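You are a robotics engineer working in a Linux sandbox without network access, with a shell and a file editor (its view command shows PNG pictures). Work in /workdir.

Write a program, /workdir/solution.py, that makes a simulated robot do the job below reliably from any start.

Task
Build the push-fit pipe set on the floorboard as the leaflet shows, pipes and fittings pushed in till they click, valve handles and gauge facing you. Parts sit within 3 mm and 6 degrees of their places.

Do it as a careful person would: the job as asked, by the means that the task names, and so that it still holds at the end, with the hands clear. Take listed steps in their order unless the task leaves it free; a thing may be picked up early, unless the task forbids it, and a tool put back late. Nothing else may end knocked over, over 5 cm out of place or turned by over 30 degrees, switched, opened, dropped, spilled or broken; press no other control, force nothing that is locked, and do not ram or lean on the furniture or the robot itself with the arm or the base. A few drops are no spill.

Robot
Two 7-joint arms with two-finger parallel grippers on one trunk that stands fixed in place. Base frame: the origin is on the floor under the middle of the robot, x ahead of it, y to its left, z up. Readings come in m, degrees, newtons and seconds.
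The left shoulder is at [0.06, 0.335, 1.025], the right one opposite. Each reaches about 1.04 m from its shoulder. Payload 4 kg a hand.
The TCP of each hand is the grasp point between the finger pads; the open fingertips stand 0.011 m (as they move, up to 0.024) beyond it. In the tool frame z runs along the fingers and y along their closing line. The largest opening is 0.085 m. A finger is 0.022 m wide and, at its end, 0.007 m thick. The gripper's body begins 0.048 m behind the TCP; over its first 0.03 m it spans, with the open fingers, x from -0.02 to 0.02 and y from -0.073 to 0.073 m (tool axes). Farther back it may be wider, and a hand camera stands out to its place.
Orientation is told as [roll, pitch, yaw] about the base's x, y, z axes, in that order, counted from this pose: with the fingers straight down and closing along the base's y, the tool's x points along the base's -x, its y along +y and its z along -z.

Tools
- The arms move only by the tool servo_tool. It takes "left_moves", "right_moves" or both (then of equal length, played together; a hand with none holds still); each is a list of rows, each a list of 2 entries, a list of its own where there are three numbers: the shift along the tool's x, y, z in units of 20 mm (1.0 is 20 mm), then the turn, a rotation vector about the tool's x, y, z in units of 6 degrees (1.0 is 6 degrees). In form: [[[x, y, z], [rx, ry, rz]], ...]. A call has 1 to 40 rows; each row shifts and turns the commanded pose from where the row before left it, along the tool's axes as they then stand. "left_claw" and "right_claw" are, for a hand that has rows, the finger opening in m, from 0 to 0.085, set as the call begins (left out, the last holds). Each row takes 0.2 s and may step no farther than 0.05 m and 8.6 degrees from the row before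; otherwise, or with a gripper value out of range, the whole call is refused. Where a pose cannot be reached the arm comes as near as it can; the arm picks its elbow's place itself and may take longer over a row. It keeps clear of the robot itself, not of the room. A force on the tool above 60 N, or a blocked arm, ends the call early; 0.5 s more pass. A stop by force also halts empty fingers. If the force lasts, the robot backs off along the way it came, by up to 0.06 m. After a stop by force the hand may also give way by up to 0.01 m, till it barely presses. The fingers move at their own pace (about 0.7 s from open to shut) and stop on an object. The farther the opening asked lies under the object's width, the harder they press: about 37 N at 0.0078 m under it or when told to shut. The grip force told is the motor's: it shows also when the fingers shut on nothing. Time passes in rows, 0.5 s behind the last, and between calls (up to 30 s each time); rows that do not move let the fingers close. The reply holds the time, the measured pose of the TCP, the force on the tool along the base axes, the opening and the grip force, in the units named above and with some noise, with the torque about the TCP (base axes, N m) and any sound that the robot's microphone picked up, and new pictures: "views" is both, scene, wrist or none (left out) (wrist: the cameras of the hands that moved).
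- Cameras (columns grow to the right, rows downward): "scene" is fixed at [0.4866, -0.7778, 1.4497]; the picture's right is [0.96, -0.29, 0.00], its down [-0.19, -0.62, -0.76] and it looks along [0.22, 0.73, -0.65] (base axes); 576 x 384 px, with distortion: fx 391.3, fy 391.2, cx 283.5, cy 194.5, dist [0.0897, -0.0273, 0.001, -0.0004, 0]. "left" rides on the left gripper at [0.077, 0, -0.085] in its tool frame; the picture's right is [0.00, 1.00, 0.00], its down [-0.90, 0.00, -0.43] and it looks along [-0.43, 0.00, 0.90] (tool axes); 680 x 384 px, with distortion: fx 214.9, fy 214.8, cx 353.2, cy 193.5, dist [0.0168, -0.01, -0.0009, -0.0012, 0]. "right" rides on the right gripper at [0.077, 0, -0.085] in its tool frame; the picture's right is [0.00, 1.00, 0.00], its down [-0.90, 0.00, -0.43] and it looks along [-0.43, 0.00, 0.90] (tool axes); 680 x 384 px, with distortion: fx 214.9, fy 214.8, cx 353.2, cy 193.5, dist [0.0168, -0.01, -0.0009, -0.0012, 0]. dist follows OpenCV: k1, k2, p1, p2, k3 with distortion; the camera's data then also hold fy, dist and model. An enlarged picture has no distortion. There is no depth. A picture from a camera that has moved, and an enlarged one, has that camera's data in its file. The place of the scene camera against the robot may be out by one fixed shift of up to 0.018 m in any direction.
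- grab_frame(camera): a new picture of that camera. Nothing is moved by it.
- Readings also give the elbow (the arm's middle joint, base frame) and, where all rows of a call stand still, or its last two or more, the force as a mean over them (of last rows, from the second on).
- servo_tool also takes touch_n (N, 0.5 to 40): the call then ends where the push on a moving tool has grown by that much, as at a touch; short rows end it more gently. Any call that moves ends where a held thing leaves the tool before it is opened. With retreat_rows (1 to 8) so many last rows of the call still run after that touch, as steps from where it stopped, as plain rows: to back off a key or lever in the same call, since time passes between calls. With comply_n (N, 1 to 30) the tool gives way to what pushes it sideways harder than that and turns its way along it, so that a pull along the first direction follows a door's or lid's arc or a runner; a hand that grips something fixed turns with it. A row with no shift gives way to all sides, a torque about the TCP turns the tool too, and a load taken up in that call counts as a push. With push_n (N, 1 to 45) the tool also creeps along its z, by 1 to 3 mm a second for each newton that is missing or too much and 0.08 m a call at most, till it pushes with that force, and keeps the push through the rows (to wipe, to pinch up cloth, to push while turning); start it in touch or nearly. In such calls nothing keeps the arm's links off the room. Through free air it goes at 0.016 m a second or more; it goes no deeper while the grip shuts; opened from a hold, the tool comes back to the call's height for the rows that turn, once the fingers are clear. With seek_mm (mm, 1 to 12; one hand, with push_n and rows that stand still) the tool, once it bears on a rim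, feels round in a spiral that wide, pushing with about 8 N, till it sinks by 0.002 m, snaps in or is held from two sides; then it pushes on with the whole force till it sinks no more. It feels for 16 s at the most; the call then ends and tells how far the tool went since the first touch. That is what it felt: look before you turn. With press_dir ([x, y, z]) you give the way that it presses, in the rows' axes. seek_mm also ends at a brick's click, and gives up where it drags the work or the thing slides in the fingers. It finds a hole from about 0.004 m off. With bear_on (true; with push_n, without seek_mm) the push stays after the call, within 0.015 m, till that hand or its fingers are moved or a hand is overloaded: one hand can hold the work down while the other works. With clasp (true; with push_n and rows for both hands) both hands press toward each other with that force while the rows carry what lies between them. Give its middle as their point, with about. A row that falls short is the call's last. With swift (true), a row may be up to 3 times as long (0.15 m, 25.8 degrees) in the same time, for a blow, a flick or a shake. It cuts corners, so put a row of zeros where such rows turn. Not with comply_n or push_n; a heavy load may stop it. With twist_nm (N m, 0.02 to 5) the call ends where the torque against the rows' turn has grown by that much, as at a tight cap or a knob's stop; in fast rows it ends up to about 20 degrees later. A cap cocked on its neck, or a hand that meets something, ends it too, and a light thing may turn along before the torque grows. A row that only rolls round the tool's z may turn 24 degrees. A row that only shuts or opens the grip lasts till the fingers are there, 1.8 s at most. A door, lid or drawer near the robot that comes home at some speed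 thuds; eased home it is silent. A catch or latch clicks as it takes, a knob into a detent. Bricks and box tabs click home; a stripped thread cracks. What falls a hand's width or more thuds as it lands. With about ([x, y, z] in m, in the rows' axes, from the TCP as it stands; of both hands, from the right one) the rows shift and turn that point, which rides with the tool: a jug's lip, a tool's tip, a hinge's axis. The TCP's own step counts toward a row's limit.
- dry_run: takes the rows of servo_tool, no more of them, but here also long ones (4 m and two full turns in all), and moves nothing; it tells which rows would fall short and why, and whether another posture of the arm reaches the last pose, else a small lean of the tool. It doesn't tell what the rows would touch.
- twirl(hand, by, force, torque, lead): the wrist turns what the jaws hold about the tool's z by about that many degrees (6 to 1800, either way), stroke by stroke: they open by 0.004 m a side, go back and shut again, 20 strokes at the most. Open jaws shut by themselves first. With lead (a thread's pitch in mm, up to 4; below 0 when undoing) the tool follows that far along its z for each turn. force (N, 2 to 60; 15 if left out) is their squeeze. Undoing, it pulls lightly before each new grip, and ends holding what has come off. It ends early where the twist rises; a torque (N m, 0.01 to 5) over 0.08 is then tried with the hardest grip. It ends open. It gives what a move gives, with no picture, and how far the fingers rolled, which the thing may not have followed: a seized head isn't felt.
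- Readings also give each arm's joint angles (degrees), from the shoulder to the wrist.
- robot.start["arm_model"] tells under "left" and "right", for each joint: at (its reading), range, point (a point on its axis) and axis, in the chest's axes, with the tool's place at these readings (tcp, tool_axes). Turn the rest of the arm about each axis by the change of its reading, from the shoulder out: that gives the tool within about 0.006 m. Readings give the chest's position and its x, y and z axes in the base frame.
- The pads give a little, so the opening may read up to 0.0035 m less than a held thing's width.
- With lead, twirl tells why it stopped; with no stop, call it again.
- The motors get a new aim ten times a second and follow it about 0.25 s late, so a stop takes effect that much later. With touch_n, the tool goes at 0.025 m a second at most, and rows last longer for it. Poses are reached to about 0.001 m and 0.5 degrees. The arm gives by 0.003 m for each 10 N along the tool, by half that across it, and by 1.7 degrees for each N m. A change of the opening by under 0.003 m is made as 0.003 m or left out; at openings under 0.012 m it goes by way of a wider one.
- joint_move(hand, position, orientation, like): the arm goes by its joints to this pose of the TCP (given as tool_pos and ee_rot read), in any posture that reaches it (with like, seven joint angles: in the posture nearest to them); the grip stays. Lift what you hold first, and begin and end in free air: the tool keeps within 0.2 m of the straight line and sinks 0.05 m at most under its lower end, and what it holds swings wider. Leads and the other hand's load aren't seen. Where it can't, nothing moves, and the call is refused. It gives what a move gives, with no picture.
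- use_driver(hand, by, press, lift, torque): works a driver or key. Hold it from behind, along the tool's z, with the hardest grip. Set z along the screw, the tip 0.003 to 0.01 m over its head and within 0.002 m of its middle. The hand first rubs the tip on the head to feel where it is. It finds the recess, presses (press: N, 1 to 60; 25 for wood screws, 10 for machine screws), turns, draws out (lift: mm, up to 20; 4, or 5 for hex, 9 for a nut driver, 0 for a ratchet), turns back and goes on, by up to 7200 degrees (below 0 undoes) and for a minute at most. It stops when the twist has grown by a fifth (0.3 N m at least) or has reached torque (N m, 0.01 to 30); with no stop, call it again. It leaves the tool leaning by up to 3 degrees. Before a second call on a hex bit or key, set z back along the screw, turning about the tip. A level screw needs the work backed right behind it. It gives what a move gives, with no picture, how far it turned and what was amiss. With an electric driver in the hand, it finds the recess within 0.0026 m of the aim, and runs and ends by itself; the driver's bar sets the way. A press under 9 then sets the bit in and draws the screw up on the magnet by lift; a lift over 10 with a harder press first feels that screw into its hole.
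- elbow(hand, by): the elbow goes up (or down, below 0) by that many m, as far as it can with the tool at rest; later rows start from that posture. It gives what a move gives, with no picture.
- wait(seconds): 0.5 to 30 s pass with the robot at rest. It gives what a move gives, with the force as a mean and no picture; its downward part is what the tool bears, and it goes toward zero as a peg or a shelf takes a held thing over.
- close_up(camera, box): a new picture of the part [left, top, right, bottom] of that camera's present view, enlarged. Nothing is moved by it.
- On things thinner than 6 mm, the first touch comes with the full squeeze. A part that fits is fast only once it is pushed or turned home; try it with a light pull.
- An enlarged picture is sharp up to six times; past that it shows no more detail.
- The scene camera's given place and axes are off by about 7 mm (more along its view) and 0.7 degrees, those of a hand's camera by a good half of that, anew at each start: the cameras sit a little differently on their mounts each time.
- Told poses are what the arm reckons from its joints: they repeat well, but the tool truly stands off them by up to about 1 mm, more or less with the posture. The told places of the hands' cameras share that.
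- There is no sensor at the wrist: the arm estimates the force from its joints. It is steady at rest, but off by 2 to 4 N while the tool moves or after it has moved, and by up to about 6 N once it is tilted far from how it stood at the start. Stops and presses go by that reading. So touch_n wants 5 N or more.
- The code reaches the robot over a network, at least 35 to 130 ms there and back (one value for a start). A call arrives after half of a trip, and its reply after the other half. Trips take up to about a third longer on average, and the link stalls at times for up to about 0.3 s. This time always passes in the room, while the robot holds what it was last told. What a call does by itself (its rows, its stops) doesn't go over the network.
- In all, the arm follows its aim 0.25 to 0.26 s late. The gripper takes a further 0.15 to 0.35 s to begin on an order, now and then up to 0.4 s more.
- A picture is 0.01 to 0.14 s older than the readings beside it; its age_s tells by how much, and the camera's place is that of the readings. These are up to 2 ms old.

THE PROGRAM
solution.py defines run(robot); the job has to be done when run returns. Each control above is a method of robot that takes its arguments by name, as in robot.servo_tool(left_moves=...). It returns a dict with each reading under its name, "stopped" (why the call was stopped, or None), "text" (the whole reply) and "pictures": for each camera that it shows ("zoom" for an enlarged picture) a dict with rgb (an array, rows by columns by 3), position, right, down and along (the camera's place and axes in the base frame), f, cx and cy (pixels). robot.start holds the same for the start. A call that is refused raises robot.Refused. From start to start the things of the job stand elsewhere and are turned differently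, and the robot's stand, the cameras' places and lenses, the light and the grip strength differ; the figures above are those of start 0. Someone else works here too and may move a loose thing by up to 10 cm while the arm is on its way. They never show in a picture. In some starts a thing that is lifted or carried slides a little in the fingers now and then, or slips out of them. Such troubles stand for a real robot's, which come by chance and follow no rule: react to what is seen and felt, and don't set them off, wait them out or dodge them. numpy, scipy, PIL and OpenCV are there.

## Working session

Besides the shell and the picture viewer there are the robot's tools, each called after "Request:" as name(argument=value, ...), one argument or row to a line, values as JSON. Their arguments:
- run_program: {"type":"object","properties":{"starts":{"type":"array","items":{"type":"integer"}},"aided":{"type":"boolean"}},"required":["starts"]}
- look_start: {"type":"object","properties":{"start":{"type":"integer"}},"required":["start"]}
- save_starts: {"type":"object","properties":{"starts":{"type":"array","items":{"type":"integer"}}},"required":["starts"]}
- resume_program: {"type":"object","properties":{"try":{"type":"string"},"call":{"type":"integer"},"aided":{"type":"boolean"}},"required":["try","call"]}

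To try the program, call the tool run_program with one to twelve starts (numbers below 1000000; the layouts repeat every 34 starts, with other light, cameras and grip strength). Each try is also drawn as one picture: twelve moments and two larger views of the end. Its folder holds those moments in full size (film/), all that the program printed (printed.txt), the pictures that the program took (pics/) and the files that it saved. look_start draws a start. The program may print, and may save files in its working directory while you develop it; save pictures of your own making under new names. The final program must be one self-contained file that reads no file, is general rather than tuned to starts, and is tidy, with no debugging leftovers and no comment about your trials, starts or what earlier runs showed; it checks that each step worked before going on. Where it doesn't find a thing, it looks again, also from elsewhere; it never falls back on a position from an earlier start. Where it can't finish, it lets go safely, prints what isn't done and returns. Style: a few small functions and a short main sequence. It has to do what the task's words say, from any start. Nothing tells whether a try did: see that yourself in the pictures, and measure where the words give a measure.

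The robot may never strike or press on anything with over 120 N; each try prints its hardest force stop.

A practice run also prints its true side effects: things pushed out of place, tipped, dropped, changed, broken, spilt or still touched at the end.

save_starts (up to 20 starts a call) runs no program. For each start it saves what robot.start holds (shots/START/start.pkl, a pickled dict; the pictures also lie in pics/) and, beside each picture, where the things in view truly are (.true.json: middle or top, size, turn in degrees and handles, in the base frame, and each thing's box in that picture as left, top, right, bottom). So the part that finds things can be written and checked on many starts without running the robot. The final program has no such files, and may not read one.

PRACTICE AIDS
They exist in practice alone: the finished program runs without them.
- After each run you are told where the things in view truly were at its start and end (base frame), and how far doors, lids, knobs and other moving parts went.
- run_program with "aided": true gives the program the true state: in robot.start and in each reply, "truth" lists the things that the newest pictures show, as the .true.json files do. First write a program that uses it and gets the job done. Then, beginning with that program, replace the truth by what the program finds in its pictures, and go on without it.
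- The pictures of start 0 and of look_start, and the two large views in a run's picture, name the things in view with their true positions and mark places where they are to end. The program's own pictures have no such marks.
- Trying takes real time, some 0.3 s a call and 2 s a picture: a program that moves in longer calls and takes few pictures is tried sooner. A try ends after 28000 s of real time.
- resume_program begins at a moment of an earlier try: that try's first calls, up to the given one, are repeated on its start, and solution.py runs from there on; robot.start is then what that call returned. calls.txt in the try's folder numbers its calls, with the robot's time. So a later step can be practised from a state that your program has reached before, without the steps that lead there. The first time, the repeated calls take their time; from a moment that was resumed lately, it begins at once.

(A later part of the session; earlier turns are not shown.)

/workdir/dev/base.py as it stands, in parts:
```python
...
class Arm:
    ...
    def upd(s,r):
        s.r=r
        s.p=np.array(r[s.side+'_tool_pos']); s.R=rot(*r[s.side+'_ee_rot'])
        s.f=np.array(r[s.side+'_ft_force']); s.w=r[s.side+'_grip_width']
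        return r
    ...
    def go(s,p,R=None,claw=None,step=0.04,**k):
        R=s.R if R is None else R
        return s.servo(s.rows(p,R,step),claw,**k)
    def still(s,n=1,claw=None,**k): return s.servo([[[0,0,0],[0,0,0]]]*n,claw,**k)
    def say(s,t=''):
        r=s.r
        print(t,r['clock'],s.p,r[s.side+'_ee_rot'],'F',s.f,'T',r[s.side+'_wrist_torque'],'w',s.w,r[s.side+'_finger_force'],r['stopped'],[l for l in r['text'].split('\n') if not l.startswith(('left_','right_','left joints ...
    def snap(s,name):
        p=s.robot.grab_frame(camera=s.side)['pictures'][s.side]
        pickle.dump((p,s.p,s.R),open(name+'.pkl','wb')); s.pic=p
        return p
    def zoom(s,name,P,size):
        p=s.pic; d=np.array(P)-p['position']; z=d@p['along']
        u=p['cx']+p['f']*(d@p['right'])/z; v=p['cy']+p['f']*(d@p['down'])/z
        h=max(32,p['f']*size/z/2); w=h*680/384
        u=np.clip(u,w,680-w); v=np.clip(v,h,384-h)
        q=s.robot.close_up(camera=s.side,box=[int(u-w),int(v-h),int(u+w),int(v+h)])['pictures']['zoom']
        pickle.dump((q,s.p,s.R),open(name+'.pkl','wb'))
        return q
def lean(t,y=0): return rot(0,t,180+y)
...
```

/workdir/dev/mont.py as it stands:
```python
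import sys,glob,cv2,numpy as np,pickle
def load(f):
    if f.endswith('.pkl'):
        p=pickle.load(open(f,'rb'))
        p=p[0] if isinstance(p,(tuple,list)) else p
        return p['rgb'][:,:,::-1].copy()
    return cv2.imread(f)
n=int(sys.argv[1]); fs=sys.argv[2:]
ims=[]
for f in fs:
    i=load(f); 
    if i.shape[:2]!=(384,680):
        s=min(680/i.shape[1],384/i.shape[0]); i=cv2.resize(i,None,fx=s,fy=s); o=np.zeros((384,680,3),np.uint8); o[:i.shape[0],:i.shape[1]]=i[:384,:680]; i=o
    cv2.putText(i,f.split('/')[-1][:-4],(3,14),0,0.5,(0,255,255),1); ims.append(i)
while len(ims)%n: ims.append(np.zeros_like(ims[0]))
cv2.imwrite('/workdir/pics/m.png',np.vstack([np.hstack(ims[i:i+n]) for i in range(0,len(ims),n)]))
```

Request:
run_program(
  starts=[0,1,3,4],
  aided=true,
)

```text
start 0: the program ran to its end; ended at 77 s after 53 calls; force stops 0; side effects: none; picture: runs/008_start0/film.png
truly, at the start (base frame, m): thin pipe collar middle [0.705, 0.357, 0.745], turned -92.0 degrees; thin pipe insert middle [0.642, 0.267, 0.762], turned -90.0 degrees; wide pipe collar middle [0.597, -0.189, 0.745], turned -73.0 degrees; wide pipe insert middle [0.698, 0.197, 0.762], turned -90.0 degrees; wide pipe collar middle [0.57, 0.299, 0.745], turned -97.0 degrees; wide pipe insert middle [0.698, 0.267, 0.762], turned -90.0 degrees; thin pipe collar middle [0.662, -0.389, 0.745], turned -92.0 degrees; thin pipe insert middle [0.642, 0.197, 0.762], turned -90.0 degrees; thin red pipe middle [0.775, 0.225, 0.79], turned -90.0 degrees; push-fit stop end middle [0.773, -0.465, 0.755], turned -100.0 degrees; wide red pipe middle [0.835, 0.315, 0.802], turned -90.0 degrees; red service valve middle [0.74, -0.365, 0.776], turned -108.0 degrees; wide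 blue pipe middle [0.835, 0.225, 0.802], turned -90.0 degrees; blue service valve middle [0.698, -0.215, 0.776], turned -123.0 degrees; thin blue pipe middle [0.775, 0.315, 0.79], turned -90.0 degrees; push-fit stop end middle [0.734, -0.302, 0.755], turned -88.0 degrees
truly, at the end (base frame, m): thin pipe collar middle [0.705, 0.357, 0.745], turned -92.0 degrees; thin pipe insert middle [0.642, 0.267, 0.762], turned -90.0 degrees; wide pipe collar middle [0.597, -0.189, 0.745], turned -73.0 degrees; wide pipe insert middle [0.698, 0.197, 0.762], turned -90.0 degrees; wide pipe collar middle [0.57, 0.299, 0.745], turned -97.0 degrees; wide pipe insert middle [0.698, 0.267, 0.762], turned -90.0 degrees; thin pipe collar middle [0.662, -0.389, 0.745], turned -92.0 degrees; thin pipe insert middle [0.642, 0.197, 0.762], turned -90.0 degrees; thin red pipe middle [0.775, 0.225, 0.79], turned -90.0 degrees; push-fit stop end middle [0.773, -0.465, 0.755], turned -100.0 degrees; wide red pipe middle [0.835, 0.315, 0.802], turned -90.0 degrees; red service valve middle [0.74, -0.365, 0.776], turned -108.0 degrees; wide blue pipe middle [0.835, 0.224, 0.802], turned -91.0 degrees; blue service valve middle [0.698, -0.215, 0.776], turned -123.0 degrees; thin blue pipe middle [0.774, 0.314, 0.79], turned -90.0 degrees; push-fit stop end middle [0.734, -0.302, 0.755], turned -88.0 degrees
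thin red 0.0148 0.0148 [-0.0002 -0.0003  0.0651] None [([0.775, 0.224, 0.855], 1)]
    0.0148 [ 0.0007 -0.0003  0.066 ] None [([0.776, 0.224, 0.856], 1)]
    [-0.0007  0.0005  0.0015] None
thin blue 0.0148 0.0148 [0.0003 0.0004 0.0648] None [([0.775, 0.315, 0.855], 1)]
    0.0148 [0.0003 0.0002 0.0651] None [([0.775, 0.315, 0.855], 0)]
    [-0.0003 -0.0002  0.0024] None
wide red 0.0219 0.0219 [-0.0002  0.      0.0654] None [([0.835, 0.315, 0.867], 0)]
    0.0219 [0.0001 0.0007 0.0631] None [([0.835, 0.316, 0.865], 0)]
    [-0.0001  0.0002  0.0021] None
wide blue 0.0219 0.0219 [-0.0001 -0.0005  0.0651] None [([0.835, 0.224, 0.867], 1)]
    0.0219 [ 0.0005 -0.0009  0.0652] None [([0.835, 0.223, 0.868], 1)]
    [-0.0001  0.0005  0.018 ] stopped in row 2 (left hand): the force on the tool changed by as much as was asked; the commanded pose now lies on the row's line, as far along as the tool got

start 1: the program ran to its end; ended at 78 s after 53 calls; force stops 0; side effects: none; picture: runs/008_start1/film.png
truly, at the start (base frame, m): thin pipe collar middle [0.724, 0.35, 0.745], turned -92.0 degrees; thin pipe insert middle [0.642, 0.267, 0.762], turned -90.0 degrees; wide pipe collar middle [0.607, -0.241, 0.745], turned -116.0 degrees; wide pipe insert middle [0.698, 0.197, 0.762], turned -90.0 degrees; wide pipe collar middle [0.604, 0.325, 0.745], turned -92.0 degrees; wide pipe insert middle [0.698, 0.267, 0.762], turned -90.0 degrees; thin pipe collar middle [0.624, -0.323, 0.745], turned -84.0 degrees; thin pipe insert middle [0.642, 0.197, 0.762], turned -90.0 degrees; thin red pipe middle [0.775, 0.225, 0.79], turned -90.0 degrees; push-fit stop end middle [0.567, -0.338, 0.755], turned -64.0 degrees; wide red pipe middle [0.835, 0.315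, 0.802], turned -90.0 degrees; red service valve middle [0.709, -0.34, 0.776], turned -64.0 degrees; wide blue pipe middle [0.835, 0.225, 0.802], turned -90.0 degrees; blue service valve middle [0.785, -0.175, 0.776], turned -104.0 degrees; thin blue pipe middle [0.775, 0.315, 0.79], turned -90.0 degrees; push-fit stop end middle [0.745, -0.46, 0.755], turned -70.0 degrees
truly, at the end (base frame, m): thin pipe collar middle [0.724, 0.35, 0.745], turned -92.0 degrees; thin pipe insert middle [0.642, 0.267, 0.762], turned -90.0 degrees; wide pipe collar middle [0.607, -0.241, 0.745], turned -116.0 degrees; wide pipe insert middle [0.698, 0.197, 0.762], turned -90.0 degrees; wide pipe collar middle [0.604, 0.325, 0.745], turned -92.0 degrees; wide pipe insert middle [0.698, 0.267, 0.762], turned -90.0 degrees; thin pipe collar middle [0.624, -0.323, 0.745], turned -84.0 degrees; thin pipe insert middle [0.642, 0.197, 0.762], turned -90.0 degrees; thin red pipe middle [0.775, 0.225, 0.79], turned -89.0 degrees; push-fit stop end middle [0.567, -0.338, 0.755], turned -64.0 degrees; wide red pipe middle [0.835, 0.314, 0.802], turned -91.0 degrees; red service valve middle [0.709, -0.34, 0.776], turned -64.0 degrees; wide blue pipe middle [0.835, 0.224, 0.802], turned -90.0 degrees; blue service valve middle [0.785, -0.175, 0.776], turned -104.0 degrees; thin blue pipe middle [0.775, 0.315, 0.79], turned -90.0 degrees; push-fit stop end middle [0.745, -0.46, 0.755], turned -70.0 degrees
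thin red 0.0148 0.0148 [-0.0006  0.0005  0.065 ] None [([0.774, 0.225, 0.855], 0)]
    0.0148 [-0.0003  0.0007  0.0651] None [([0.775, 0.225, 0.855], 0)]
    [0.0005 0.     0.0023] None
thin blue 0.0148 0.0148 [-0.0004  0.0003  0.0649] None [([0.775, 0.315, 0.855], 0)]
    0.0148 [ 0.0001 -0.0007  0.0646] None [([0.775, 0.315, 0.855], 0)]
    [-0.0002 -0.0002  0.002 ] None
wide red 0.022 0.022 [-0.0005 -0.0007  0.065 ] None [([0.835, 0.314, 0.867], 0)]
    0.022 [-0.0008 -0.0002  0.0641] None [([0.834, 0.314, 0.866], 0)]
    [ 0.0006 -0.0008  0.0027] None
wide blue 0.022 0.022 [-0.0007 -0.0007  0.064 ] None [([0.835, 0.224, 0.866], 0)]
    0.022 [0.     0.0004 0.0655] None [([0.835, 0.225, 0.868], 1)]
    [-0.0006 -0.0002  0.0006] None

start 3: the program ran to its end; ended at 75 s after 53 calls; force stops 0; side effects: none; picture: runs/008_start3/film.png
truly, at the start (base frame, m): thin pipe collar middle [0.58, 0.281, 0.745], turned -114.0 degrees; thin pipe insert middle [0.642, 0.267, 0.762], turned -90.0 degrees; wide pipe collar middle [0.564, -0.185, 0.745], turned -77.0 degrees; wide pipe insert middle [0.698, 0.197, 0.762], turned -90.0 degrees; wide pipe collar middle [0.757, 0.394, 0.745], turned -88.0 degrees; wide pipe insert middle [0.698, 0.267, 0.762], turned -90.0 degrees; thin pipe collar middle [0.641, -0.273, 0.745], turned -58.0 degrees; thin pipe insert middle [0.642, 0.197, 0.762], turned -90.0 degrees; thin red pipe middle [0.775, 0.225, 0.79], turned -90.0 degrees; push-fit stop end middle [0.559, -0.303, 0.755], turned -117.0 degrees; wide red pipe middle [0.835, 0.315, 0.802], turned -90.0 degrees; red service valve middle [0.827, -0.216, 0.776], turned -78.0 degrees; wide blue pipe middle [0.835, 0.225, 0.802], turned -90.0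 degrees; blue service valve middle [0.728, -0.278, 0.776], turned -109.0 degrees; thin blue pipe middle [0.775, 0.315, 0.79], turned -90.0 degrees; push-fit stop end middle [0.662, -0.408, 0.755], turned -119.0 degrees
truly, at the end (base frame, m): thin pipe collar middle [0.58, 0.281, 0.745], turned -114.0 degrees; thin pipe insert middle [0.642, 0.267, 0.762], turned -90.0 degrees; wide pipe collar middle [0.564, -0.185, 0.745], turned -77.0 degrees; wide pipe insert middle [0.698, 0.197, 0.762], turned -90.0 degrees; wide pipe collar middle [0.757, 0.394, 0.745], turned -88.0 degrees; wide pipe insert middle [0.698, 0.267, 0.762], turned -90.0 degrees; thin pipe collar middle [0.641, -0.273, 0.745], turned -58.0 degrees; thin pipe insert middle [0.642, 0.197, 0.762], turned -90.0 degrees; thin red pipe middle [0.774, 0.224, 0.79], turned -90.0 degrees; push-fit stop end middle [0.559, -0.303, 0.755], turned -117.0 degrees; wide red pipe middle [0.835, 0.315, 0.802], turned -90.0 degrees; red service valve middle [0.827, -0.216, 0.776], turned -78.0 degrees; wide blue pipe middle [0.835, 0.225, 0.802], turned -90.0 degrees; blue service valve middle [0.728, -0.278, 0.776], turned -109.0 degrees; thin blue pipe middle [0.775, 0.316, 0.79], turned -90.0 degrees; push-fit stop end middle [0.662, -0.408, 0.755], turned -119.0 degrees
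thin red 0.0149 0.0149 [-0.0005 -0.0001  0.0654] None [([0.775, 0.224, 0.856], 0)]
    0.0149 [0.0004 0.001  0.0648] None [([0.776, 0.225, 0.855], 0)]
    [-0.0004 -0.0003  0.0017] None
thin blue 0.0149 0.0149 [-0.0004  0.0009  0.0651] None [([0.775, 0.317, 0.855], 0)]
    0.0149 [-0.0002 -0.0001  0.0658] None [([0.775, 0.316, 0.856], 1)]
    [-0.0003 -0.0003  0.0016] None
wide red 0.022 0.022 [0.0002 0.0009 0.0654] None [([0.835, 0.316, 0.867], 0)]
    0.022 [-0.0005  0.0002  0.0649] None [([0.835, 0.315, 0.867], 1)]
    [-0.0001  0.0002  0.0016] None
wide blue 0.022 0.022 [-0.0004  0.0001  0.0651] None [([0.835, 0.226, 0.867], 0)]
    0.022 [-0.0005  0.0008  0.0657] None [([0.835, 0.226, 0.868], 0)]
    [ 0.0001 -0.0003  0.0012] None

start 4: the program ran to its end; ended at 72 s after 53 calls; force stops 0; side effects: none; picture: runs/008_start4/film.png
truly, at the start (base frame, m): thin pipe collar middle [0.704, 0.325, 0.745], turned -110.0 degrees; thin pipe insert middle [0.642, 0.267, 0.762], turned -90.0 degrees; wide pipe collar middle [0.631, -0.196, 0.745], turned -72.0 degrees; wide pipe insert middle [0.698, 0.197, 0.762], turned -90.0 degrees; wide pipe collar middle [0.617, 0.331, 0.745], turned -102.0 degrees; wide pipe insert middle [0.698, 0.267, 0.762], turned -90.0 degrees; thin pipe collar middle [0.626, -0.373, 0.745], turned -84.0 degrees; thin pipe insert middle [0.642, 0.197, 0.762], turned -90.0 degrees; thin red pipe middle [0.775, 0.225, 0.79], turned -90.0 degrees; push-fit stop end middle [0.551, -0.437, 0.755], turned -97.0 degrees; wide red pipe middle [0.835, 0.315, 0.802], turned -90.0 degrees; red service valve middle [0.699, -0.318, 0.776], turned -77.0 degrees; wide blue pipe middle [0.835, 0.225, 0.802], turned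 -90.0 degrees; blue service valve middle [0.737, -0.255, 0.776], turned -79.0 degrees; thin blue pipe middle [0.775, 0.315, 0.79], turned -90.0 degrees; push-fit stop end middle [0.703, -0.448, 0.755], turned -109.0 degrees
truly, at the end (base frame, m): thin pipe collar middle [0.704, 0.325, 0.745], turned -110.0 degrees; thin pipe insert middle [0.642, 0.267, 0.762], turned -90.0 degrees; wide pipe collar middle [0.631, -0.196, 0.745], turned -72.0 degrees; wide pipe insert middle [0.698, 0.197, 0.762], turned -90.0 degrees; wide pipe collar middle [0.617, 0.331, 0.745], turned -102.0 degrees; wide pipe insert middle [0.698, 0.267, 0.762], turned -90.0 degrees; thin pipe collar middle [0.626, -0.373, 0.745], turned -84.0 degrees; thin pipe insert middle [0.642, 0.197, 0.762], turned -90.0 degrees; thin red pipe middle [0.774, 0.226, 0.79], turned -90.0 degrees; push-fit stop end middle [0.551, -0.437, 0.755], turned -97.0 degrees; wide red pipe middle [0.848, 0.314, 0.812], turned -90.0 degrees; red service valve middle [0.699, -0.318, 0.776], turned -77.0 degrees; wide blue pipe middle [0.835, 0.224, 0.802], turned -90.0 degrees; blue service valve middle [0.737, -0.255, 0.776], turned -79.0 degrees; thin blue pipe middle [0.774, 0.316, 0.79], turned -90.0 degrees; push-fit stop end middle [0.703, -0.448, 0.755], turned -109.0 degrees
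thin red 0.0148 0.0148 [ 0.0002 -0.0008  0.0656] None [([0.775, 0.225, 0.856], 0)]
    0.0148 [-0.0003  0.0002  0.0659] None [([0.775, 0.226, 0.856], 0)]
    [-0.0003  0.      0.0015] None
thin blue 0.0148 0.0148 [-0.0002 -0.0006  0.0655] None [([0.775, 0.315, 0.856], 0)]
    0.0148 [ 0.0005 -0.0001  0.0671] None [([0.776, 0.315, 0.857], 0)]
    [-0.0005  0.0001  0.0008] None
wide red 0.022 0.022 [0.0008 0.0009 0.0649] None [([0.835, 0.315, 0.867], 1)]
    0.022 [-0.0002  0.      0.0634] None [([0.834, 0.314, 0.866], 1)]
    [0.0001 0.0004 0.0188] stopped in row 2 (left hand): the force on the tool changed by as much as was asked; the commanded pose now lies on the row's line, as far along as the tool got
wide blue 0.022 0.022 [-0.0003  0.001   0.0646] None [([0.835, 0.225, 0.867], 1)]
    0.022 [-0.0003  0.0001  0.0652] None [([0.835, 0.224, 0.867], 1)]
    [0.0001 0.0004 0.0016] None
```

```bash
cd /workdir; cat > dev/e4.py <<'EOF'
np.set_printoptions(precision=4,suppress=True,linewidth=150)
def tr(robot,name,side='left'):
    r=robot.grab_frame(camera=side); return [(t['centre'],t['tilt']) for t in r.get('truth',[]) if name in t['name']]
class Fake: pass
def run(robot):
    print(robot.start.keys())
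    r=robot.wait(seconds=0.5); f=Fake(); f.start=r
    L=Arm(f,'left'); L.robot=robot
    R=lean(25); p0=L.p.copy()
    for i in range(1,9):
        L.go(p0+[0,0,0.01*i],R); print(L.r['clock'],L.w,L.r['left_finger_force'],L.p-p0,L.f,L.r['stopped'],tr(robot,'thin red'))
EOF
cat dev/base.py dev/e4.py > solution.py
```

```text
(no output)
```

Request:
resume_program(
  try="007_start0",
  call=32,
  aided=true,
)

```text
start 0: the program ran to its end; ended at 53 s after 17 calls; force stops 0; side effects: none; picture: runs/009_start0/film.png
truly, at the start (base frame, m): thin pipe collar middle [0.705, 0.357, 0.745], turned -92.0 degrees; thin pipe insert middle [0.642, 0.267, 0.762], turned -90.0 degrees; wide pipe collar middle [0.597, -0.189, 0.745], turned -73.0 degrees; wide pipe insert middle [0.698, 0.197, 0.762], turned -90.0 degrees; wide pipe collar middle [0.57, 0.299, 0.745], turned -97.0 degrees; wide pipe insert middle [0.698, 0.267, 0.762], turned -90.0 degrees; thin pipe collar middle [0.662, -0.389, 0.745], turned -92.0 degrees; thin pipe insert middle [0.642, 0.197, 0.762], turned -90.0 degrees; thin red pipe middle [0.775, 0.225, 0.79], turned -90.0 degrees; push-fit stop end middle [0.773, -0.465, 0.755], turned -100.0 degrees; wide red pipe middle [0.835, 0.315, 0.802], turned -90.0 degrees; red service valve middle [0.74, -0.365, 0.776], turned -108.0 degrees; wide blue pipe middle [0.835, 0.225, 0.802], turned -90.0 degrees; blue service valve middle [0.698, -0.215, 0.776], turned -123.0 degrees; thin blue pipe middle [0.775, 0.315, 0.79], turned -90.0 degrees; push-fit stop end middle [0.734, -0.302, 0.755], turned -88.0 degrees
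truly, at the end (base frame, m): thin pipe collar middle [0.705, 0.357, 0.745], turned -92.0 degrees; thin pipe insert middle [0.642, 0.267, 0.762], turned -90.0 degrees; wide pipe collar middle [0.597, -0.189, 0.745], turned -73.0 degrees; wide pipe insert middle [0.698, 0.197, 0.762], turned -90.0 degrees; wide pipe collar middle [0.57, 0.299, 0.745], turned -97.0 degrees; wide pipe insert middle [0.698, 0.267, 0.762], turned -90.0 degrees; thin pipe collar middle [0.662, -0.389, 0.745], turned -92.0 degrees; thin pipe insert middle [0.642, 0.197, 0.762], turned -90.0 degrees; thin red pipe middle [0.775, 0.225, 0.79], turned -77.0 degrees; push-fit stop end middle [0.773, -0.465, 0.755], turned -100.0 degrees; wide red pipe middle [0.835, 0.315, 0.802], turned -90.0 degrees; red service valve middle [0.74, -0.365, 0.776], turned -108.0 degrees; wide blue pipe middle [0.835, 0.225, 0.802], turned -90.0 degrees; blue service valve middle [0.698, -0.215, 0.776], turned -123.0 degrees; thin blue pipe middle [0.775, 0.315, 0.79], turned -90.0 degrees; push-fit stop end middle [0.734, -0.302, 0.755], turned -88.0 degrees
dict_keys(['stopped', 'text', 'clock', 'left_tool_pos', 'left_ee_rot', 'left_ft_force', 'left_mean force', 'left_wrist_torque', 'left_grip_width', 'left_finger_force', 'left_joint angles', 'left_elbow', 'right_tool_pos', 'right_ee_rot', 'right_ft_force', 'right_mean force', 'right_wrist_torque', 'right_grip_width', 'right_finger_force', 'right_joint angles', 'right_elbow', "left joints allow a turn about the tool's z of", 'chest position', 'chest axes', 'truth', 'pictures', 'arm_model'])
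46.0 0.0148 36.7 [0.     0.0003 0.0101] [-1.4  0.2 -1.6] None [([0.775, 0.225, 0.8], 1)]
47.1 0.0148 36.9 [-0.0002 -0.0004  0.0194] [-0.4  0.6 -1.7] None [([0.775, 0.225, 0.81], 0)]
48.0 0.0148 36.4 [-0.0005 -0.0003  0.0305] [ 0.   1.7 -1.7] None [([0.775, 0.225, 0.821], 1)]
49.2 0.0 24.8 [ 0.0003 -0.0002  0.0394] [ 0.1  1.6 -0.8] stopped in row 1 (left hand): the held thing left the tool; the commanded pose is now the measured one [([0.775, 0.225, 0.79], 0)]
50.1 0.0 25.2 [-0.0004  0.      0.0506] [ 0.4  1.8 -0.9] None [([0.775, 0.225, 0.79], 0)]
51.1 0.0 25.2 [0.0002 0.0001 0.0585] [ 0.9  1.1 -0.7] None [([0.775, 0.225, 0.79], 0)]
52.0 0.0 25.2 [-0.0001  0.0003  0.0705] [ 0.1  0.7 -1.3] None [([0.775, 0.225, 0.79], 0)]
53.0 0.0 24.7 [ 0.0006 -0.0003  0.0808] [ 0.2  0.5 -1.2] None [([0.775, 0.225, 0.79], 0)]
```

```bash
cd /workdir; cat > dev/e5.py <<'EOF'
np.set_printoptions(precision=4,suppress=True,linewidth=150)
def cu(A,name,box):
    q=A.robot.close_up(camera=A.side,box=box)['pictures']['zoom']
    pickle.dump((q,A.p,A.R),open(name+'.pkl','wb'))
def run(robot):
    for side,s in (('right',-1),('left',1)):
        A=Arm(robot,side)
        A.upd(robot.joint_move(hand=side,position=[0.55,s*0.3,1.0],orientation=[0,25,180]))
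        A.still(2)
        cu(A,side+'_full',[0,0,680,384]); 
        cu(A,side+'_f0',[200,215,370,311]); cu(A,side+'_f1',[336,215,506,311])
        A.still(2,claw=0.0); cu(A,side+'_f2',[268,205,438,301])
        A.still(2,claw=0.085)
        A.go([0.55,s*0.42,1.0])
    for side,s in (('right',-1),('left',1)):
        A=Arm(robot,side); A.upd(robot.wait(seconds=0.5))
        B=np.array([0.705,-0.03,0.797])
        for i,(th,ps,d,off) in enumerate([(25,0,0.19,0),(25,0,0.30,0),(25,-60,0.2,0),(25,30,0.2,0),(55,0,0.24,0),(5,-20,0.19,0),(25,0,0.19,0.08),(45,-40,0.22,0)]):
            R=lean(th,ps*s); along=R@[-0.43,0,0.9]; down=R@[-0.9,0,-0.43]
            cam=B+[0,s*off,0]-d*(along-0.2*down)
            p=cam-R@[0.077,0,-0.085]
            A.go(p,R); 
            if i==0: A.say('a')
            A.still(2); A.snap(side+'_v%d'%i)
            if A.r['stopped'] or np.linalg.norm(A.p-p)>0.003: A.say(str(i))
            for j,y in enumerate((0.06,-0.06)): A.zoom(side+'_v%d_%d'%(i,j),B+[0,y,0],0.11)
        A.go([0.55,s*0.42,1.0],lean(25))
    for j,P in enumerate([[0.64,0.23,0.86],[0.76,0.27,0.93],[0.7,0.27,0.93]]):
        A.go(P); A.still(2); A.snap('k%d'%j); A.zoom('k%d_z'%j,[[0.67,0.232,0.776],[0.805,0.27,0.82],[0.805,0.27,0.82]][j],[0.1,0.13,0.13][j])
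EOF
cat dev/base.py dev/e5.py > solution.py
```

```text
(no output)
```

Request:
run_program(
  starts=[0,5,9],
  aided=true,
)

```text
start 0: the program ran to its end; ended at 106 s after 114 calls; force stops 0; side effects: none; picture: runs/010_start0/film.png
truly, at the start (base frame, m): thin pipe collar middle [0.705, 0.357, 0.745], turned -92.0 degrees; thin pipe insert middle [0.642, 0.267, 0.762], turned -90.0 degrees; wide pipe collar middle [0.597, -0.189, 0.745], turned -73.0 degrees; wide pipe insert middle [0.698, 0.197, 0.762], turned -90.0 degrees; wide pipe collar middle [0.57, 0.299, 0.745], turned -97.0 degrees; wide pipe insert middle [0.698, 0.267, 0.762], turned -90.0 degrees; thin pipe collar middle [0.662, -0.389, 0.745], turned -92.0 degrees; thin pipe insert middle [0.642, 0.197, 0.762], turned -90.0 degrees; thin red pipe middle [0.775, 0.225, 0.79], turned -90.0 degrees; push-fit stop end middle [0.773, -0.465, 0.755], turned -100.0 degrees; wide red pipe middle [0.835, 0.315, 0.802], turned -90.0 degrees; red service valve middle [0.74, -0.365, 0.776], turned -108.0 degrees; wide blue pipe middle [0.835, 0.225, 0.802], turned -90.0 degrees; blue service valve middle [0.698, -0.215, 0.776], turned -123.0 degrees; thin blue pipe middle [0.775, 0.315, 0.79], turned -90.0 degrees; push-fit stop end middle [0.734, -0.302, 0.755], turned -88.0 degrees
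truly, at the end (base frame, m): thin pipe collar middle [0.705, 0.357, 0.745], turned -92.0 degrees; thin pipe insert middle [0.642, 0.267, 0.762], turned -90.0 degrees; wide pipe collar middle [0.597, -0.189, 0.745], turned -73.0 degrees; wide pipe insert middle [0.698, 0.197, 0.762], turned -90.0 degrees; wide pipe collar middle [0.57, 0.299, 0.745], turned -97.0 degrees; wide pipe insert middle [0.698, 0.267, 0.762], turned -90.0 degrees; thin pipe collar middle [0.662, -0.389, 0.745], turned -92.0 degrees; thin pipe insert middle [0.642, 0.197, 0.762], turned -90.0 degrees; thin red pipe middle [0.775, 0.225, 0.79], turned -90.0 degrees; push-fit stop end middle [0.773, -0.465, 0.755], turned -100.0 degrees; wide red pipe middle [0.835, 0.315, 0.802], turned -90.0 degrees; red service valve middle [0.74, -0.365, 0.776], turned -108.0 degrees; wide blue pipe middle [0.835, 0.225, 0.802], turned -90.0 degrees; blue service valve middle [0.698, -0.215, 0.776], turned -123.0 degrees; thin blue pipe middle [0.775, 0.315, 0.79], turned -90.0 degrees; push-fit stop end middle [0.734, -0.302, 0.755], turned -88.0 degrees
a 32.8 [ 0.6361 -0.0302  0.8759] [0.3, 25.2, 179.9] F [-0.4  0.1 -0.3] T [-0.11, 0.08, 0.02] w 0.0852 0.1 None []
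a 66.4 [ 0.6352 -0.0303  0.8786] [-0.1, 25.2, 179.9] F [ 0.8  2.3 -0.5] T [-0.28, 0.12, 0.05] w 0.0848 0.1 None []

start 5: the program ran to its end; ended at 102 s after 114 calls; force stops 0; side effects: none; picture: runs/010_start5/film.png
truly, at the start (base frame, m): thin pipe collar middle [0.639, 0.324, 0.745], turned -89.0 degrees; thin pipe insert middle [0.642, 0.267, 0.762], turned -90.0 degrees; wide pipe collar middle [0.624, -0.25, 0.745], turned -81.0 degrees; wide pipe insert middle [0.698, 0.197, 0.762], turned -90.0 degrees; wide pipe collar middle [0.617, 0.402, 0.745], turned -110.0 degrees; wide pipe insert middle [0.698, 0.267, 0.762], turned -90.0 degrees; thin pipe collar middle [0.703, -0.393, 0.745], turned -103.0 degrees; thin pipe insert middle [0.642, 0.197, 0.762], turned -90.0 degrees; thin red pipe middle [0.775, 0.225, 0.79], turned -90.0 degrees; push-fit stop end middle [0.548, -0.441, 0.755], turned -77.0 degrees; wide red pipe middle [0.835, 0.315, 0.802], turned -90.0 degrees; red service valve middle [0.76, -0.332, 0.776], turned -85.0 degrees; wide blue pipe middle [0.835, 0.225, 0.802], turned -90.0 degrees; blue service valve middle [0.766, -0.216, 0.776], turned -88.0 degrees; thin blue pipe middle [0.775, 0.315, 0.79], turned -90.0 degrees; push-fit stop end middle [0.686, -0.329, 0.755], turned -78.0 degrees
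truly, at the end (base frame, m): thin pipe collar middle [0.639, 0.324, 0.745], turned -89.0 degrees; thin pipe insert middle [0.642, 0.267, 0.762], turned -90.0 degrees; wide pipe collar middle [0.624, -0.25, 0.745], turned -81.0 degrees; wide pipe insert middle [0.698, 0.197, 0.762], turned -90.0 degrees; wide pipe collar middle [0.617, 0.402, 0.745], turned -110.0 degrees; wide pipe insert middle [0.698, 0.267, 0.762], turned -90.0 degrees; thin pipe collar middle [0.703, -0.393, 0.745], turned -103.0 degrees; thin pipe insert middle [0.642, 0.197, 0.762], turned -90.0 degrees; thin red pipe middle [0.775, 0.225, 0.79], turned -90.0 degrees; push-fit stop end middle [0.548, -0.441, 0.755], turned -77.0 degrees; wide red pipe middle [0.835, 0.315, 0.802], turned -90.0 degrees; red service valve middle [0.76, -0.332, 0.776], turned -85.0 degrees; wide blue pipe middle [0.835, 0.225, 0.802], turned -90.0 degrees; blue service valve middle [0.766, -0.216, 0.776], turned -88.0 degrees; thin blue pipe middle [0.775, 0.315, 0.79], turned -90.0 degrees; push-fit stop end middle [0.686, -0.329, 0.755], turned -78.0 degrees
a 32.2 [ 0.6354 -0.0306  0.8759] [0.3, 25.0, -179.9] F [ 1.1 -1.3 -2.3] T [0.07, 0.06, 0.06] w 0.0853 0.1 None []
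a 64.7 [ 0.6375 -0.0293  0.8781] [0.3, 25.0, -179.8] F [-0.7  1.3 -0.4] T [-0.18, -0.26, -0.35] w 0.0853 0.1 None []

start 9: the program ran to its end; ended at 98 s after 114 calls; force stops 0; side effects: none; picture: runs/010_start9/film.png
truly, at the start (base frame, m): thin pipe collar middle [0.736, 0.38, 0.745], turned -109.0 degrees; thin pipe insert middle [0.642, 0.267, 0.762], turned -90.0 degrees; wide pipe collar middle [0.677, -0.238, 0.745], turned -85.0 degrees; wide pipe insert middle [0.698, 0.197, 0.762], turned -90.0 degrees; wide pipe collar middle [0.577, 0.311, 0.745], turned -91.0 degrees; wide pipe insert middle [0.698, 0.267, 0.762], turned -90.0 degrees; thin pipe collar middle [0.606, -0.238, 0.745], turned -118.0 degrees; thin pipe insert middle [0.642, 0.197, 0.762], turned -90.0 degrees; thin red pipe middle [0.775, 0.225, 0.79], turned -90.0 degrees; push-fit stop end middle [0.562, -0.403, 0.755], turned -59.0 degrees; wide red pipe middle [0.835, 0.315, 0.802], turned -90.0 degrees; red service valve middle [0.758, -0.336, 0.776], turned -85.0 degrees; wide blue pipe middle [0.835, 0.225, 0.802], turned -90.0 degrees; blue service valve middle [0.63, -0.132, 0.776], turned -82.0 degrees; thin blue pipe middle [0.775, 0.315, 0.79], turned -90.0 degrees; push-fit stop end middle [0.68, -0.395, 0.755], turned -61.0 degrees
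truly, at the end (base frame, m): thin pipe collar middle [0.736, 0.38, 0.745], turned -109.0 degrees; thin pipe insert middle [0.642, 0.267, 0.762], turned -90.0 degrees; wide pipe collar middle [0.677, -0.238, 0.745], turned -85.0 degrees; wide pipe insert middle [0.698, 0.197, 0.762], turned -90.0 degrees; wide pipe collar middle [0.577, 0.311, 0.745], turned -91.0 degrees; wide pipe insert middle [0.698, 0.267, 0.762], turned -90.0 degrees; thin pipe collar middle [0.606, -0.238, 0.745], turned -118.0 degrees; thin pipe insert middle [0.642, 0.197, 0.762], turned -90.0 degrees; thin red pipe middle [0.775, 0.225, 0.79], turned -90.0 degrees; push-fit stop end middle [0.562, -0.403, 0.755], turned -59.0 degrees; wide red pipe middle [0.835, 0.315, 0.802], turned -90.0 degrees; red service valve middle [0.758, -0.336, 0.776], turned -85.0 degrees; wide blue pipe middle [0.835, 0.225, 0.802], turned -90.0 degrees; blue service valve middle [0.63, -0.132, 0.776], turned -82.0 degrees; thin blue pipe middle [0.775, 0.315, 0.79], turned -90.0 degrees; push-fit stop end middle [0.68, -0.395, 0.755], turned -61.0 degrees
a 31.6 [ 0.637  -0.0301  0.8788] [0.2, 25.2, 179.9] F [ 0.9  0.4 -1.4] T [-0.2, -0.09, -0.09] w 0.0853 0.0 None []
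a 62.0 [ 0.6365 -0.0306  0.8793] [0.1, 25.4, -179.8] F [0.  1.9 0.9] T [-0.13, 0.13, -0.1] w 0.0853 0.0 None []
```

```bash
cd /workdir; d=runs/010_start; python3 dev/mont.py 3 ${d}0/left_f[012].pkl ${d}5/right_f[012].pkl ${d}9/left_full.pkl ${d}9/right_full.pkl ${d}9/left_v0.pkl ${d}5/left_v0_0.pkl ${d}5/left_v2_0.pkl ${d}5/right_v4_1.pkl
```

```text
(no output)
```

View /workdir/pics/m.png

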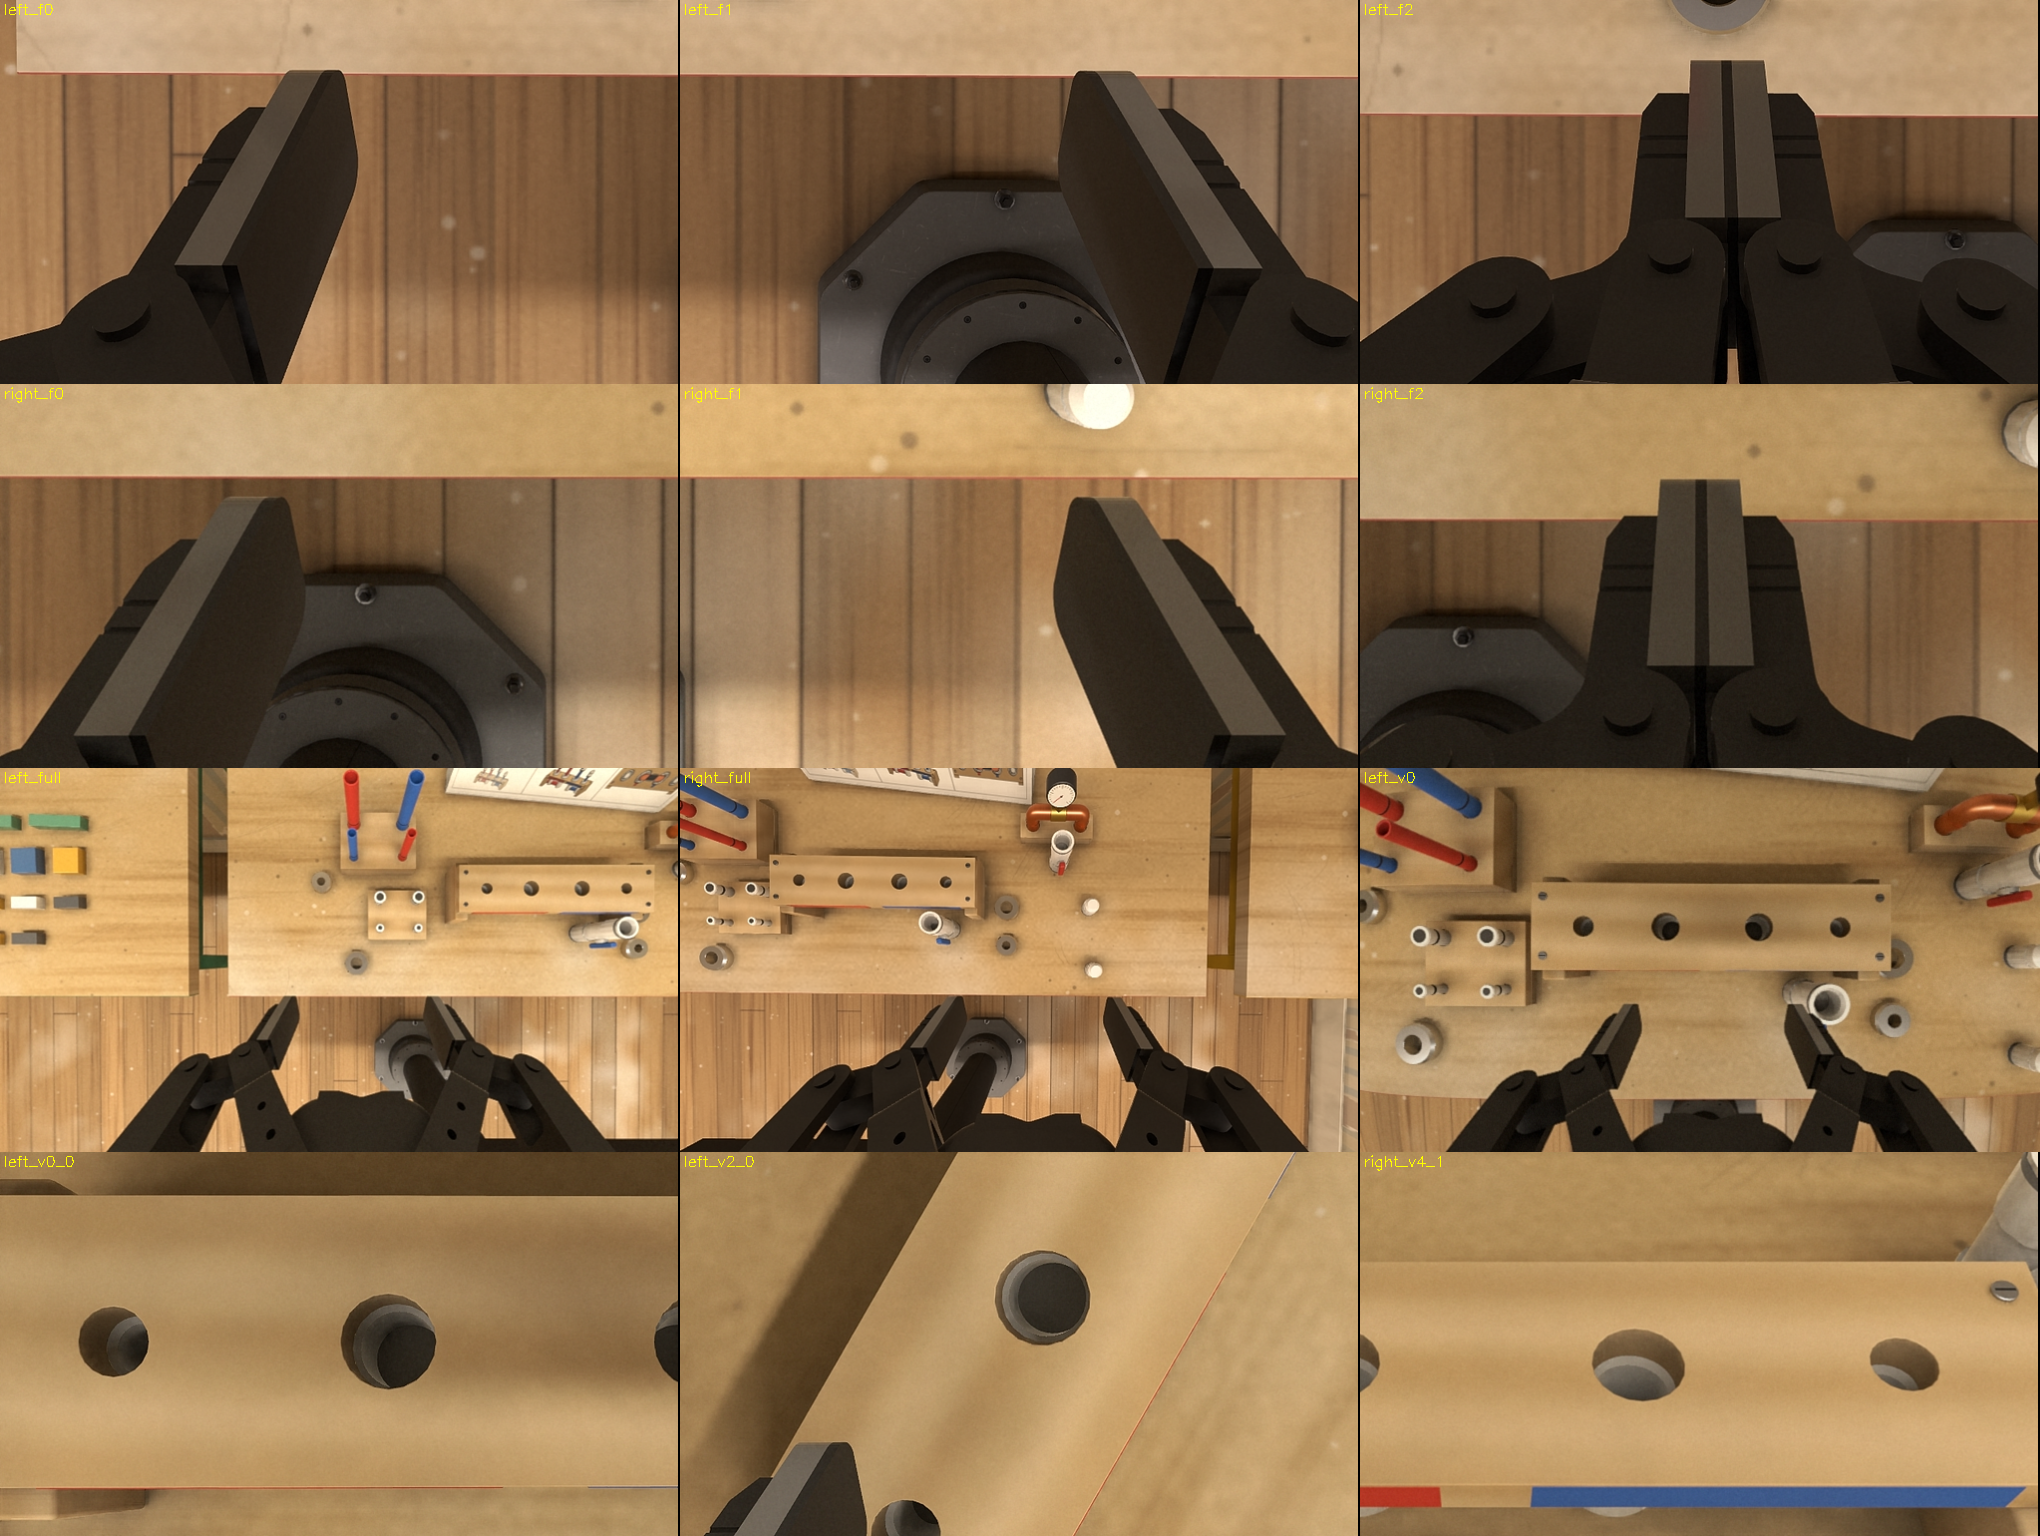

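```bash
cd /workdir; cat > dev/ba1.py <<'EOF'
import pickle,numpy as np,cv2,glob,sys
from scipy.optimize import least_squares
from scipy.spatial.transform import Rotation as Ro
from scipy.ndimage import map_coordinates
np.set_printoptions(precision=3,suppress=True,linewidth=170)
NOM_R=Ro.from_euler('xyz',[-25.45,0,90],degrees=True).as_matrix(); NOM_T=np.array([0.077,0,-0.085])
def cam(v,e,mode):
    p,tp,R=v
    C=np.array([p['right'],p['down'],p['along']]).T
    if mode=='cam': o=p['position']
    elif mode=='tool': o=tp+R@NOM_T
    elif mode=='tool2': o=tp+R@NOM_T; C=R@NOM_R
    return o+C@e[:3], C@Ro.from_rotvec(e[3:6]).as_matrix()
def proj(v,P,e,mode='cam'):
    o,C=cam(v,e,mode); q=(np.atleast_2d(P)-o)@C; p=v[0]
    return q[:,:2]/q[:,2:]*p['f']*(1+(e[6] if len(e)>6 else 0))+[p['cx'],p['cy']]
A=np.linspace(0,2*np.pi,72,endpoint=False); U=np.c_[np.cos(A),np.sin(A),0*A]
def circle(v,c,r,sign=1,W=45,chan=None):
    g=v[0]['rgb'].astype(np.float32).mean(2) if chan is None else chan
    g=cv2.GaussianBlur(g,(0,0),1.0)
    uv=proj(v,c+r*U,np.zeros(6)); n=proj(v,c+r*1.01*U,np.zeros(6))-uv
    t=np.roll(uv,1,0)-np.roll(uv,-1,0); nn=np.c_[t[:,1],-t[:,0]]; nn/=np.linalg.norm(nn,axis=1)[:,None]; n=nn*np.sign((nn*n).sum(1))[:,None]
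    gx=cv2.Sobel(g,-1,1,0)/8; gy=cv2.Sobel(g,-1,0,1)/8
    d=np.mgrid[-W:W+1,-W:W+1].reshape(2,-1).T; best=None
    m=uv.mean(0)
    for s in (0.94,0.97,1,1.03,1.06):
        u=m+(uv-m)*s
        X=np.clip(np.round(u[:,0])[:,None]+d[:,0],0,679).astype(int); Y=np.clip(np.round(u[:,1])[:,None]+d[:,1],0,g.shape[0]-1).astype(int)
        sc=np.clip(sign*(gx[Y,X]*n[:,:1]+gy[Y,X]*n[:,1:]),0,10).mean(0); k=sc.argmax()
        if best is None or sc[k]>best[0]: best=(sc[k],u+d[k])
    uv=best[1]
    if uv.min()<4 or uv[:,0].max()>675 or uv[:,1].max()>379 or best[0]<5: return None
    s=np.arange(-3.5,3.51,0.25); Q=uv[:,None]+s[None,:,None]*n[:,None]
    pr=sign*np.gradient(map_coordinates(g,[Q[...,1],Q[...,0]],order=3),axis=1); k=pr.argmax(1)
    ok=(k>0)&(k<len(s)-1)&(pr.max(1)>0.8)
    return (uv+s[k][:,None]*n)[ok],n[ok],U[ok]
if __name__=='__main__':
  H=np.array([[0.7051,0.0879,0.797],[0.7051,0.0133,0.797],[0.7051,-0.0727,0.797],[0.7051,-0.1472,0.797]]); r0=[0.0095,0.013,0.013,0.0095]
  out={}
  for st in (0,5,9):
    for side in ('left','right'):
        obs=[]
        for i in range(8):
            for j in range(2):
                v=pickle.load(open(f'runs/010_start{st}/{side}_v{i}_{j}.pkl','rb'))
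                for h in (2*j,2*j+1):
                    o=circle(v,H[h],r0[h])
                    if o and len(o[0])>55: obs.append((v,h,i)+o)
        for mode in ('cam','tool'):
            def res(x,split=False):
                e=x[:6]; Hs=x[6:18].reshape(4,3); rr=x[18:22]
                r=[((proj(v,Hs[h]+rr[h]*u,e,mode)-q)*n).sum(1)/v[0]['f']*0.2*1000 for v,h,i,q,n,u in obs]
                return r if split else np.concatenate(r)
            r=least_squares(res,np.r_[np.zeros(6),H.ravel(),r0],loss='soft_l1',f_scale=0.3,x_scale=0.001)
            x=r.x; out[st,side,mode]=x
            print(st,side,mode,len(obs),'rms mm %.3f'%np.sqrt(np.mean(r.fun**2)),'e',x[:3]*1000,np.degrees(x[3:6]),'r',x[18:]*1000)
            print('    ',x[6:18]*1000)
            rs=res(x,True); print('    ',np.array([np.sqrt(np.mean(np.concatenate([a for a,o in zip(rs,obs) if o[2]==i]+[[0]])**2)) for i in range(8)]))
  pickle.dump(out,open('dev/ba1.pkl','wb'))
EOF
python3 dev/ba1.py
```

```text
0 left cam 30 rms mm 0.129 e [-3.149 -2.487 -8.713] [-0.218 -0.524  0.104] r [ 9.52  12.995 13.     9.518]
     [ 705.644   88.879  799.223  705.57    13.74   799.167  705.505  -72.435  799.052  705.458 -147.646  798.947]
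     [0.187 0.142 0.078 0.102 0.162 0.124 0.104 0.059]
0 left tool 30 rms mm 0.108 e [-3.241 -2.799 -7.754] [-0.244 -0.528  0.21 ] r [ 9.492 12.958 12.968  9.499]
     [ 705.38    88.239  798.107  705.183   13.323  798.006  704.969  -72.622  797.798  704.79  -147.686  797.62 ]
     [0.128 0.111 0.066 0.107 0.095 0.096 0.114 0.117]
0 right cam 30 rms mm 0.086 e [ 1.203  0.082 -3.899] [ 0.185  0.298 -0.006] r [ 9.49  12.962 12.965  9.481]
     [ 704.699   89.156  797.436  704.674   14.199  797.309  704.627  -71.862  797.205  704.576 -146.984  797.037]
     [0.101 0.068 0.105 0.091 0.05  0.096 0.095 0.075]
0 right tool 30 rms mm 0.106 e [ 1.424  0.052 -3.899] [ 0.251  0.282 -0.114] r [ 9.492 12.964 12.969  9.483]
     [ 704.653   88.428  798.353  704.777   13.468  798.204  704.915  -72.588  798.     704.986 -147.678  797.848]
     [0.094 0.076 0.114 0.129 0.075 0.102 0.1   0.144]
5 left cam 30 rms mm 0.140 e [-1.159 -0.807  6.311] [0.04  0.389 0.189] r [ 9.499 12.959 12.962  9.495]
     [ 705.369   88.426  799.089  705.416   13.488  799.212  705.473  -72.478  799.262  705.533 -147.384  799.359]
     [0.134 0.052 0.108 0.132 0.089 0.275 0.087 0.112]
5 left tool 30 rms mm 0.165 e [-1.163 -0.958  6.793] [0.045 0.326 0.283] r [ 9.487 12.937 12.935  9.474]
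     [ 705.281   87.847  797.786  705.199   12.966  797.888  705.109  -72.846  797.866  705.041 -147.578  797.84 ]
     [0.118 0.077 0.183 0.14  0.165 0.288 0.081 0.173]
5 right cam 29 rms mm 0.242 e [ 0.422 -5.045  1.224] [0.228 0.069 0.094] r [ 9.511 12.981 12.964  9.487]
     [ 704.519   88.908  797.181  704.489   13.504  797.439  704.471  -72.79   797.861  704.553 -148.084  797.961]
     [0.115 0.09  0.122 0.227 0.37  0.394 0.113 0.227]
5 right tool 29 rms mm 0.224 e [ 0.127 -4.698  2.175] [0.287 0.109 0.   ] r [ 9.495 12.969 12.963  9.486]
     [ 704.234   87.878  797.532  704.364   12.692  797.716  704.517  -73.525  797.975  704.717 -148.777  798.156]
     [0.189 0.111 0.18  0.14  0.361 0.296 0.091 0.265]
9 left cam 31 rms mm 0.134 e [ 0.565 -3.069 -6.534] [ 0.196 -0.06  -0.25 ] r [ 9.45  12.9   12.894  9.428]
     [ 704.915   87.408  798.181  705.043   12.629  798.274  705.18   -73.107  798.269  705.331 -147.838  798.207]
     [0.106 0.1   0.154 0.076 0.108 0.104 0.094 0.25 ]
9 left tool 31 rms mm 0.113 e [ 0.527 -3.168 -6.825] [ 0.163 -0.057 -0.202] r [ 9.473 12.928 12.918  9.44 ]
     [ 704.483   87.659  797.39   704.526   12.649  797.539  704.579  -73.259  797.596  704.653 -148.077  797.591]
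     [0.114 0.09  0.071 0.124 0.157 0.082 0.088 0.139]
9 right cam 30 rms mm 0.146 e [ 3.449 -2.128  5.187] [-0.271  0.248 -0.497] r [ 9.505 12.977 12.977  9.498]
     [ 705.409   88.304  797.091  705.434   13.16   797.257  705.463  -72.926  797.439  705.528 -147.946  797.498]
     [0.081 0.103 0.146 0.096 0.085 0.283 0.089 0.161]
9 right tool 30 rms mm 0.163 e [ 3.662 -1.922  4.78 ] [-0.272  0.108 -0.328] r [ 9.588 13.063 13.032  9.522]
     [ 705.314   88.986  796.872  705.039   13.222  797.121  704.746  -73.363  797.479  704.555 -148.642  797.601]
     [0.125 0.094 0.186 0.112 0.276 0.204 0.125 0.103]
```

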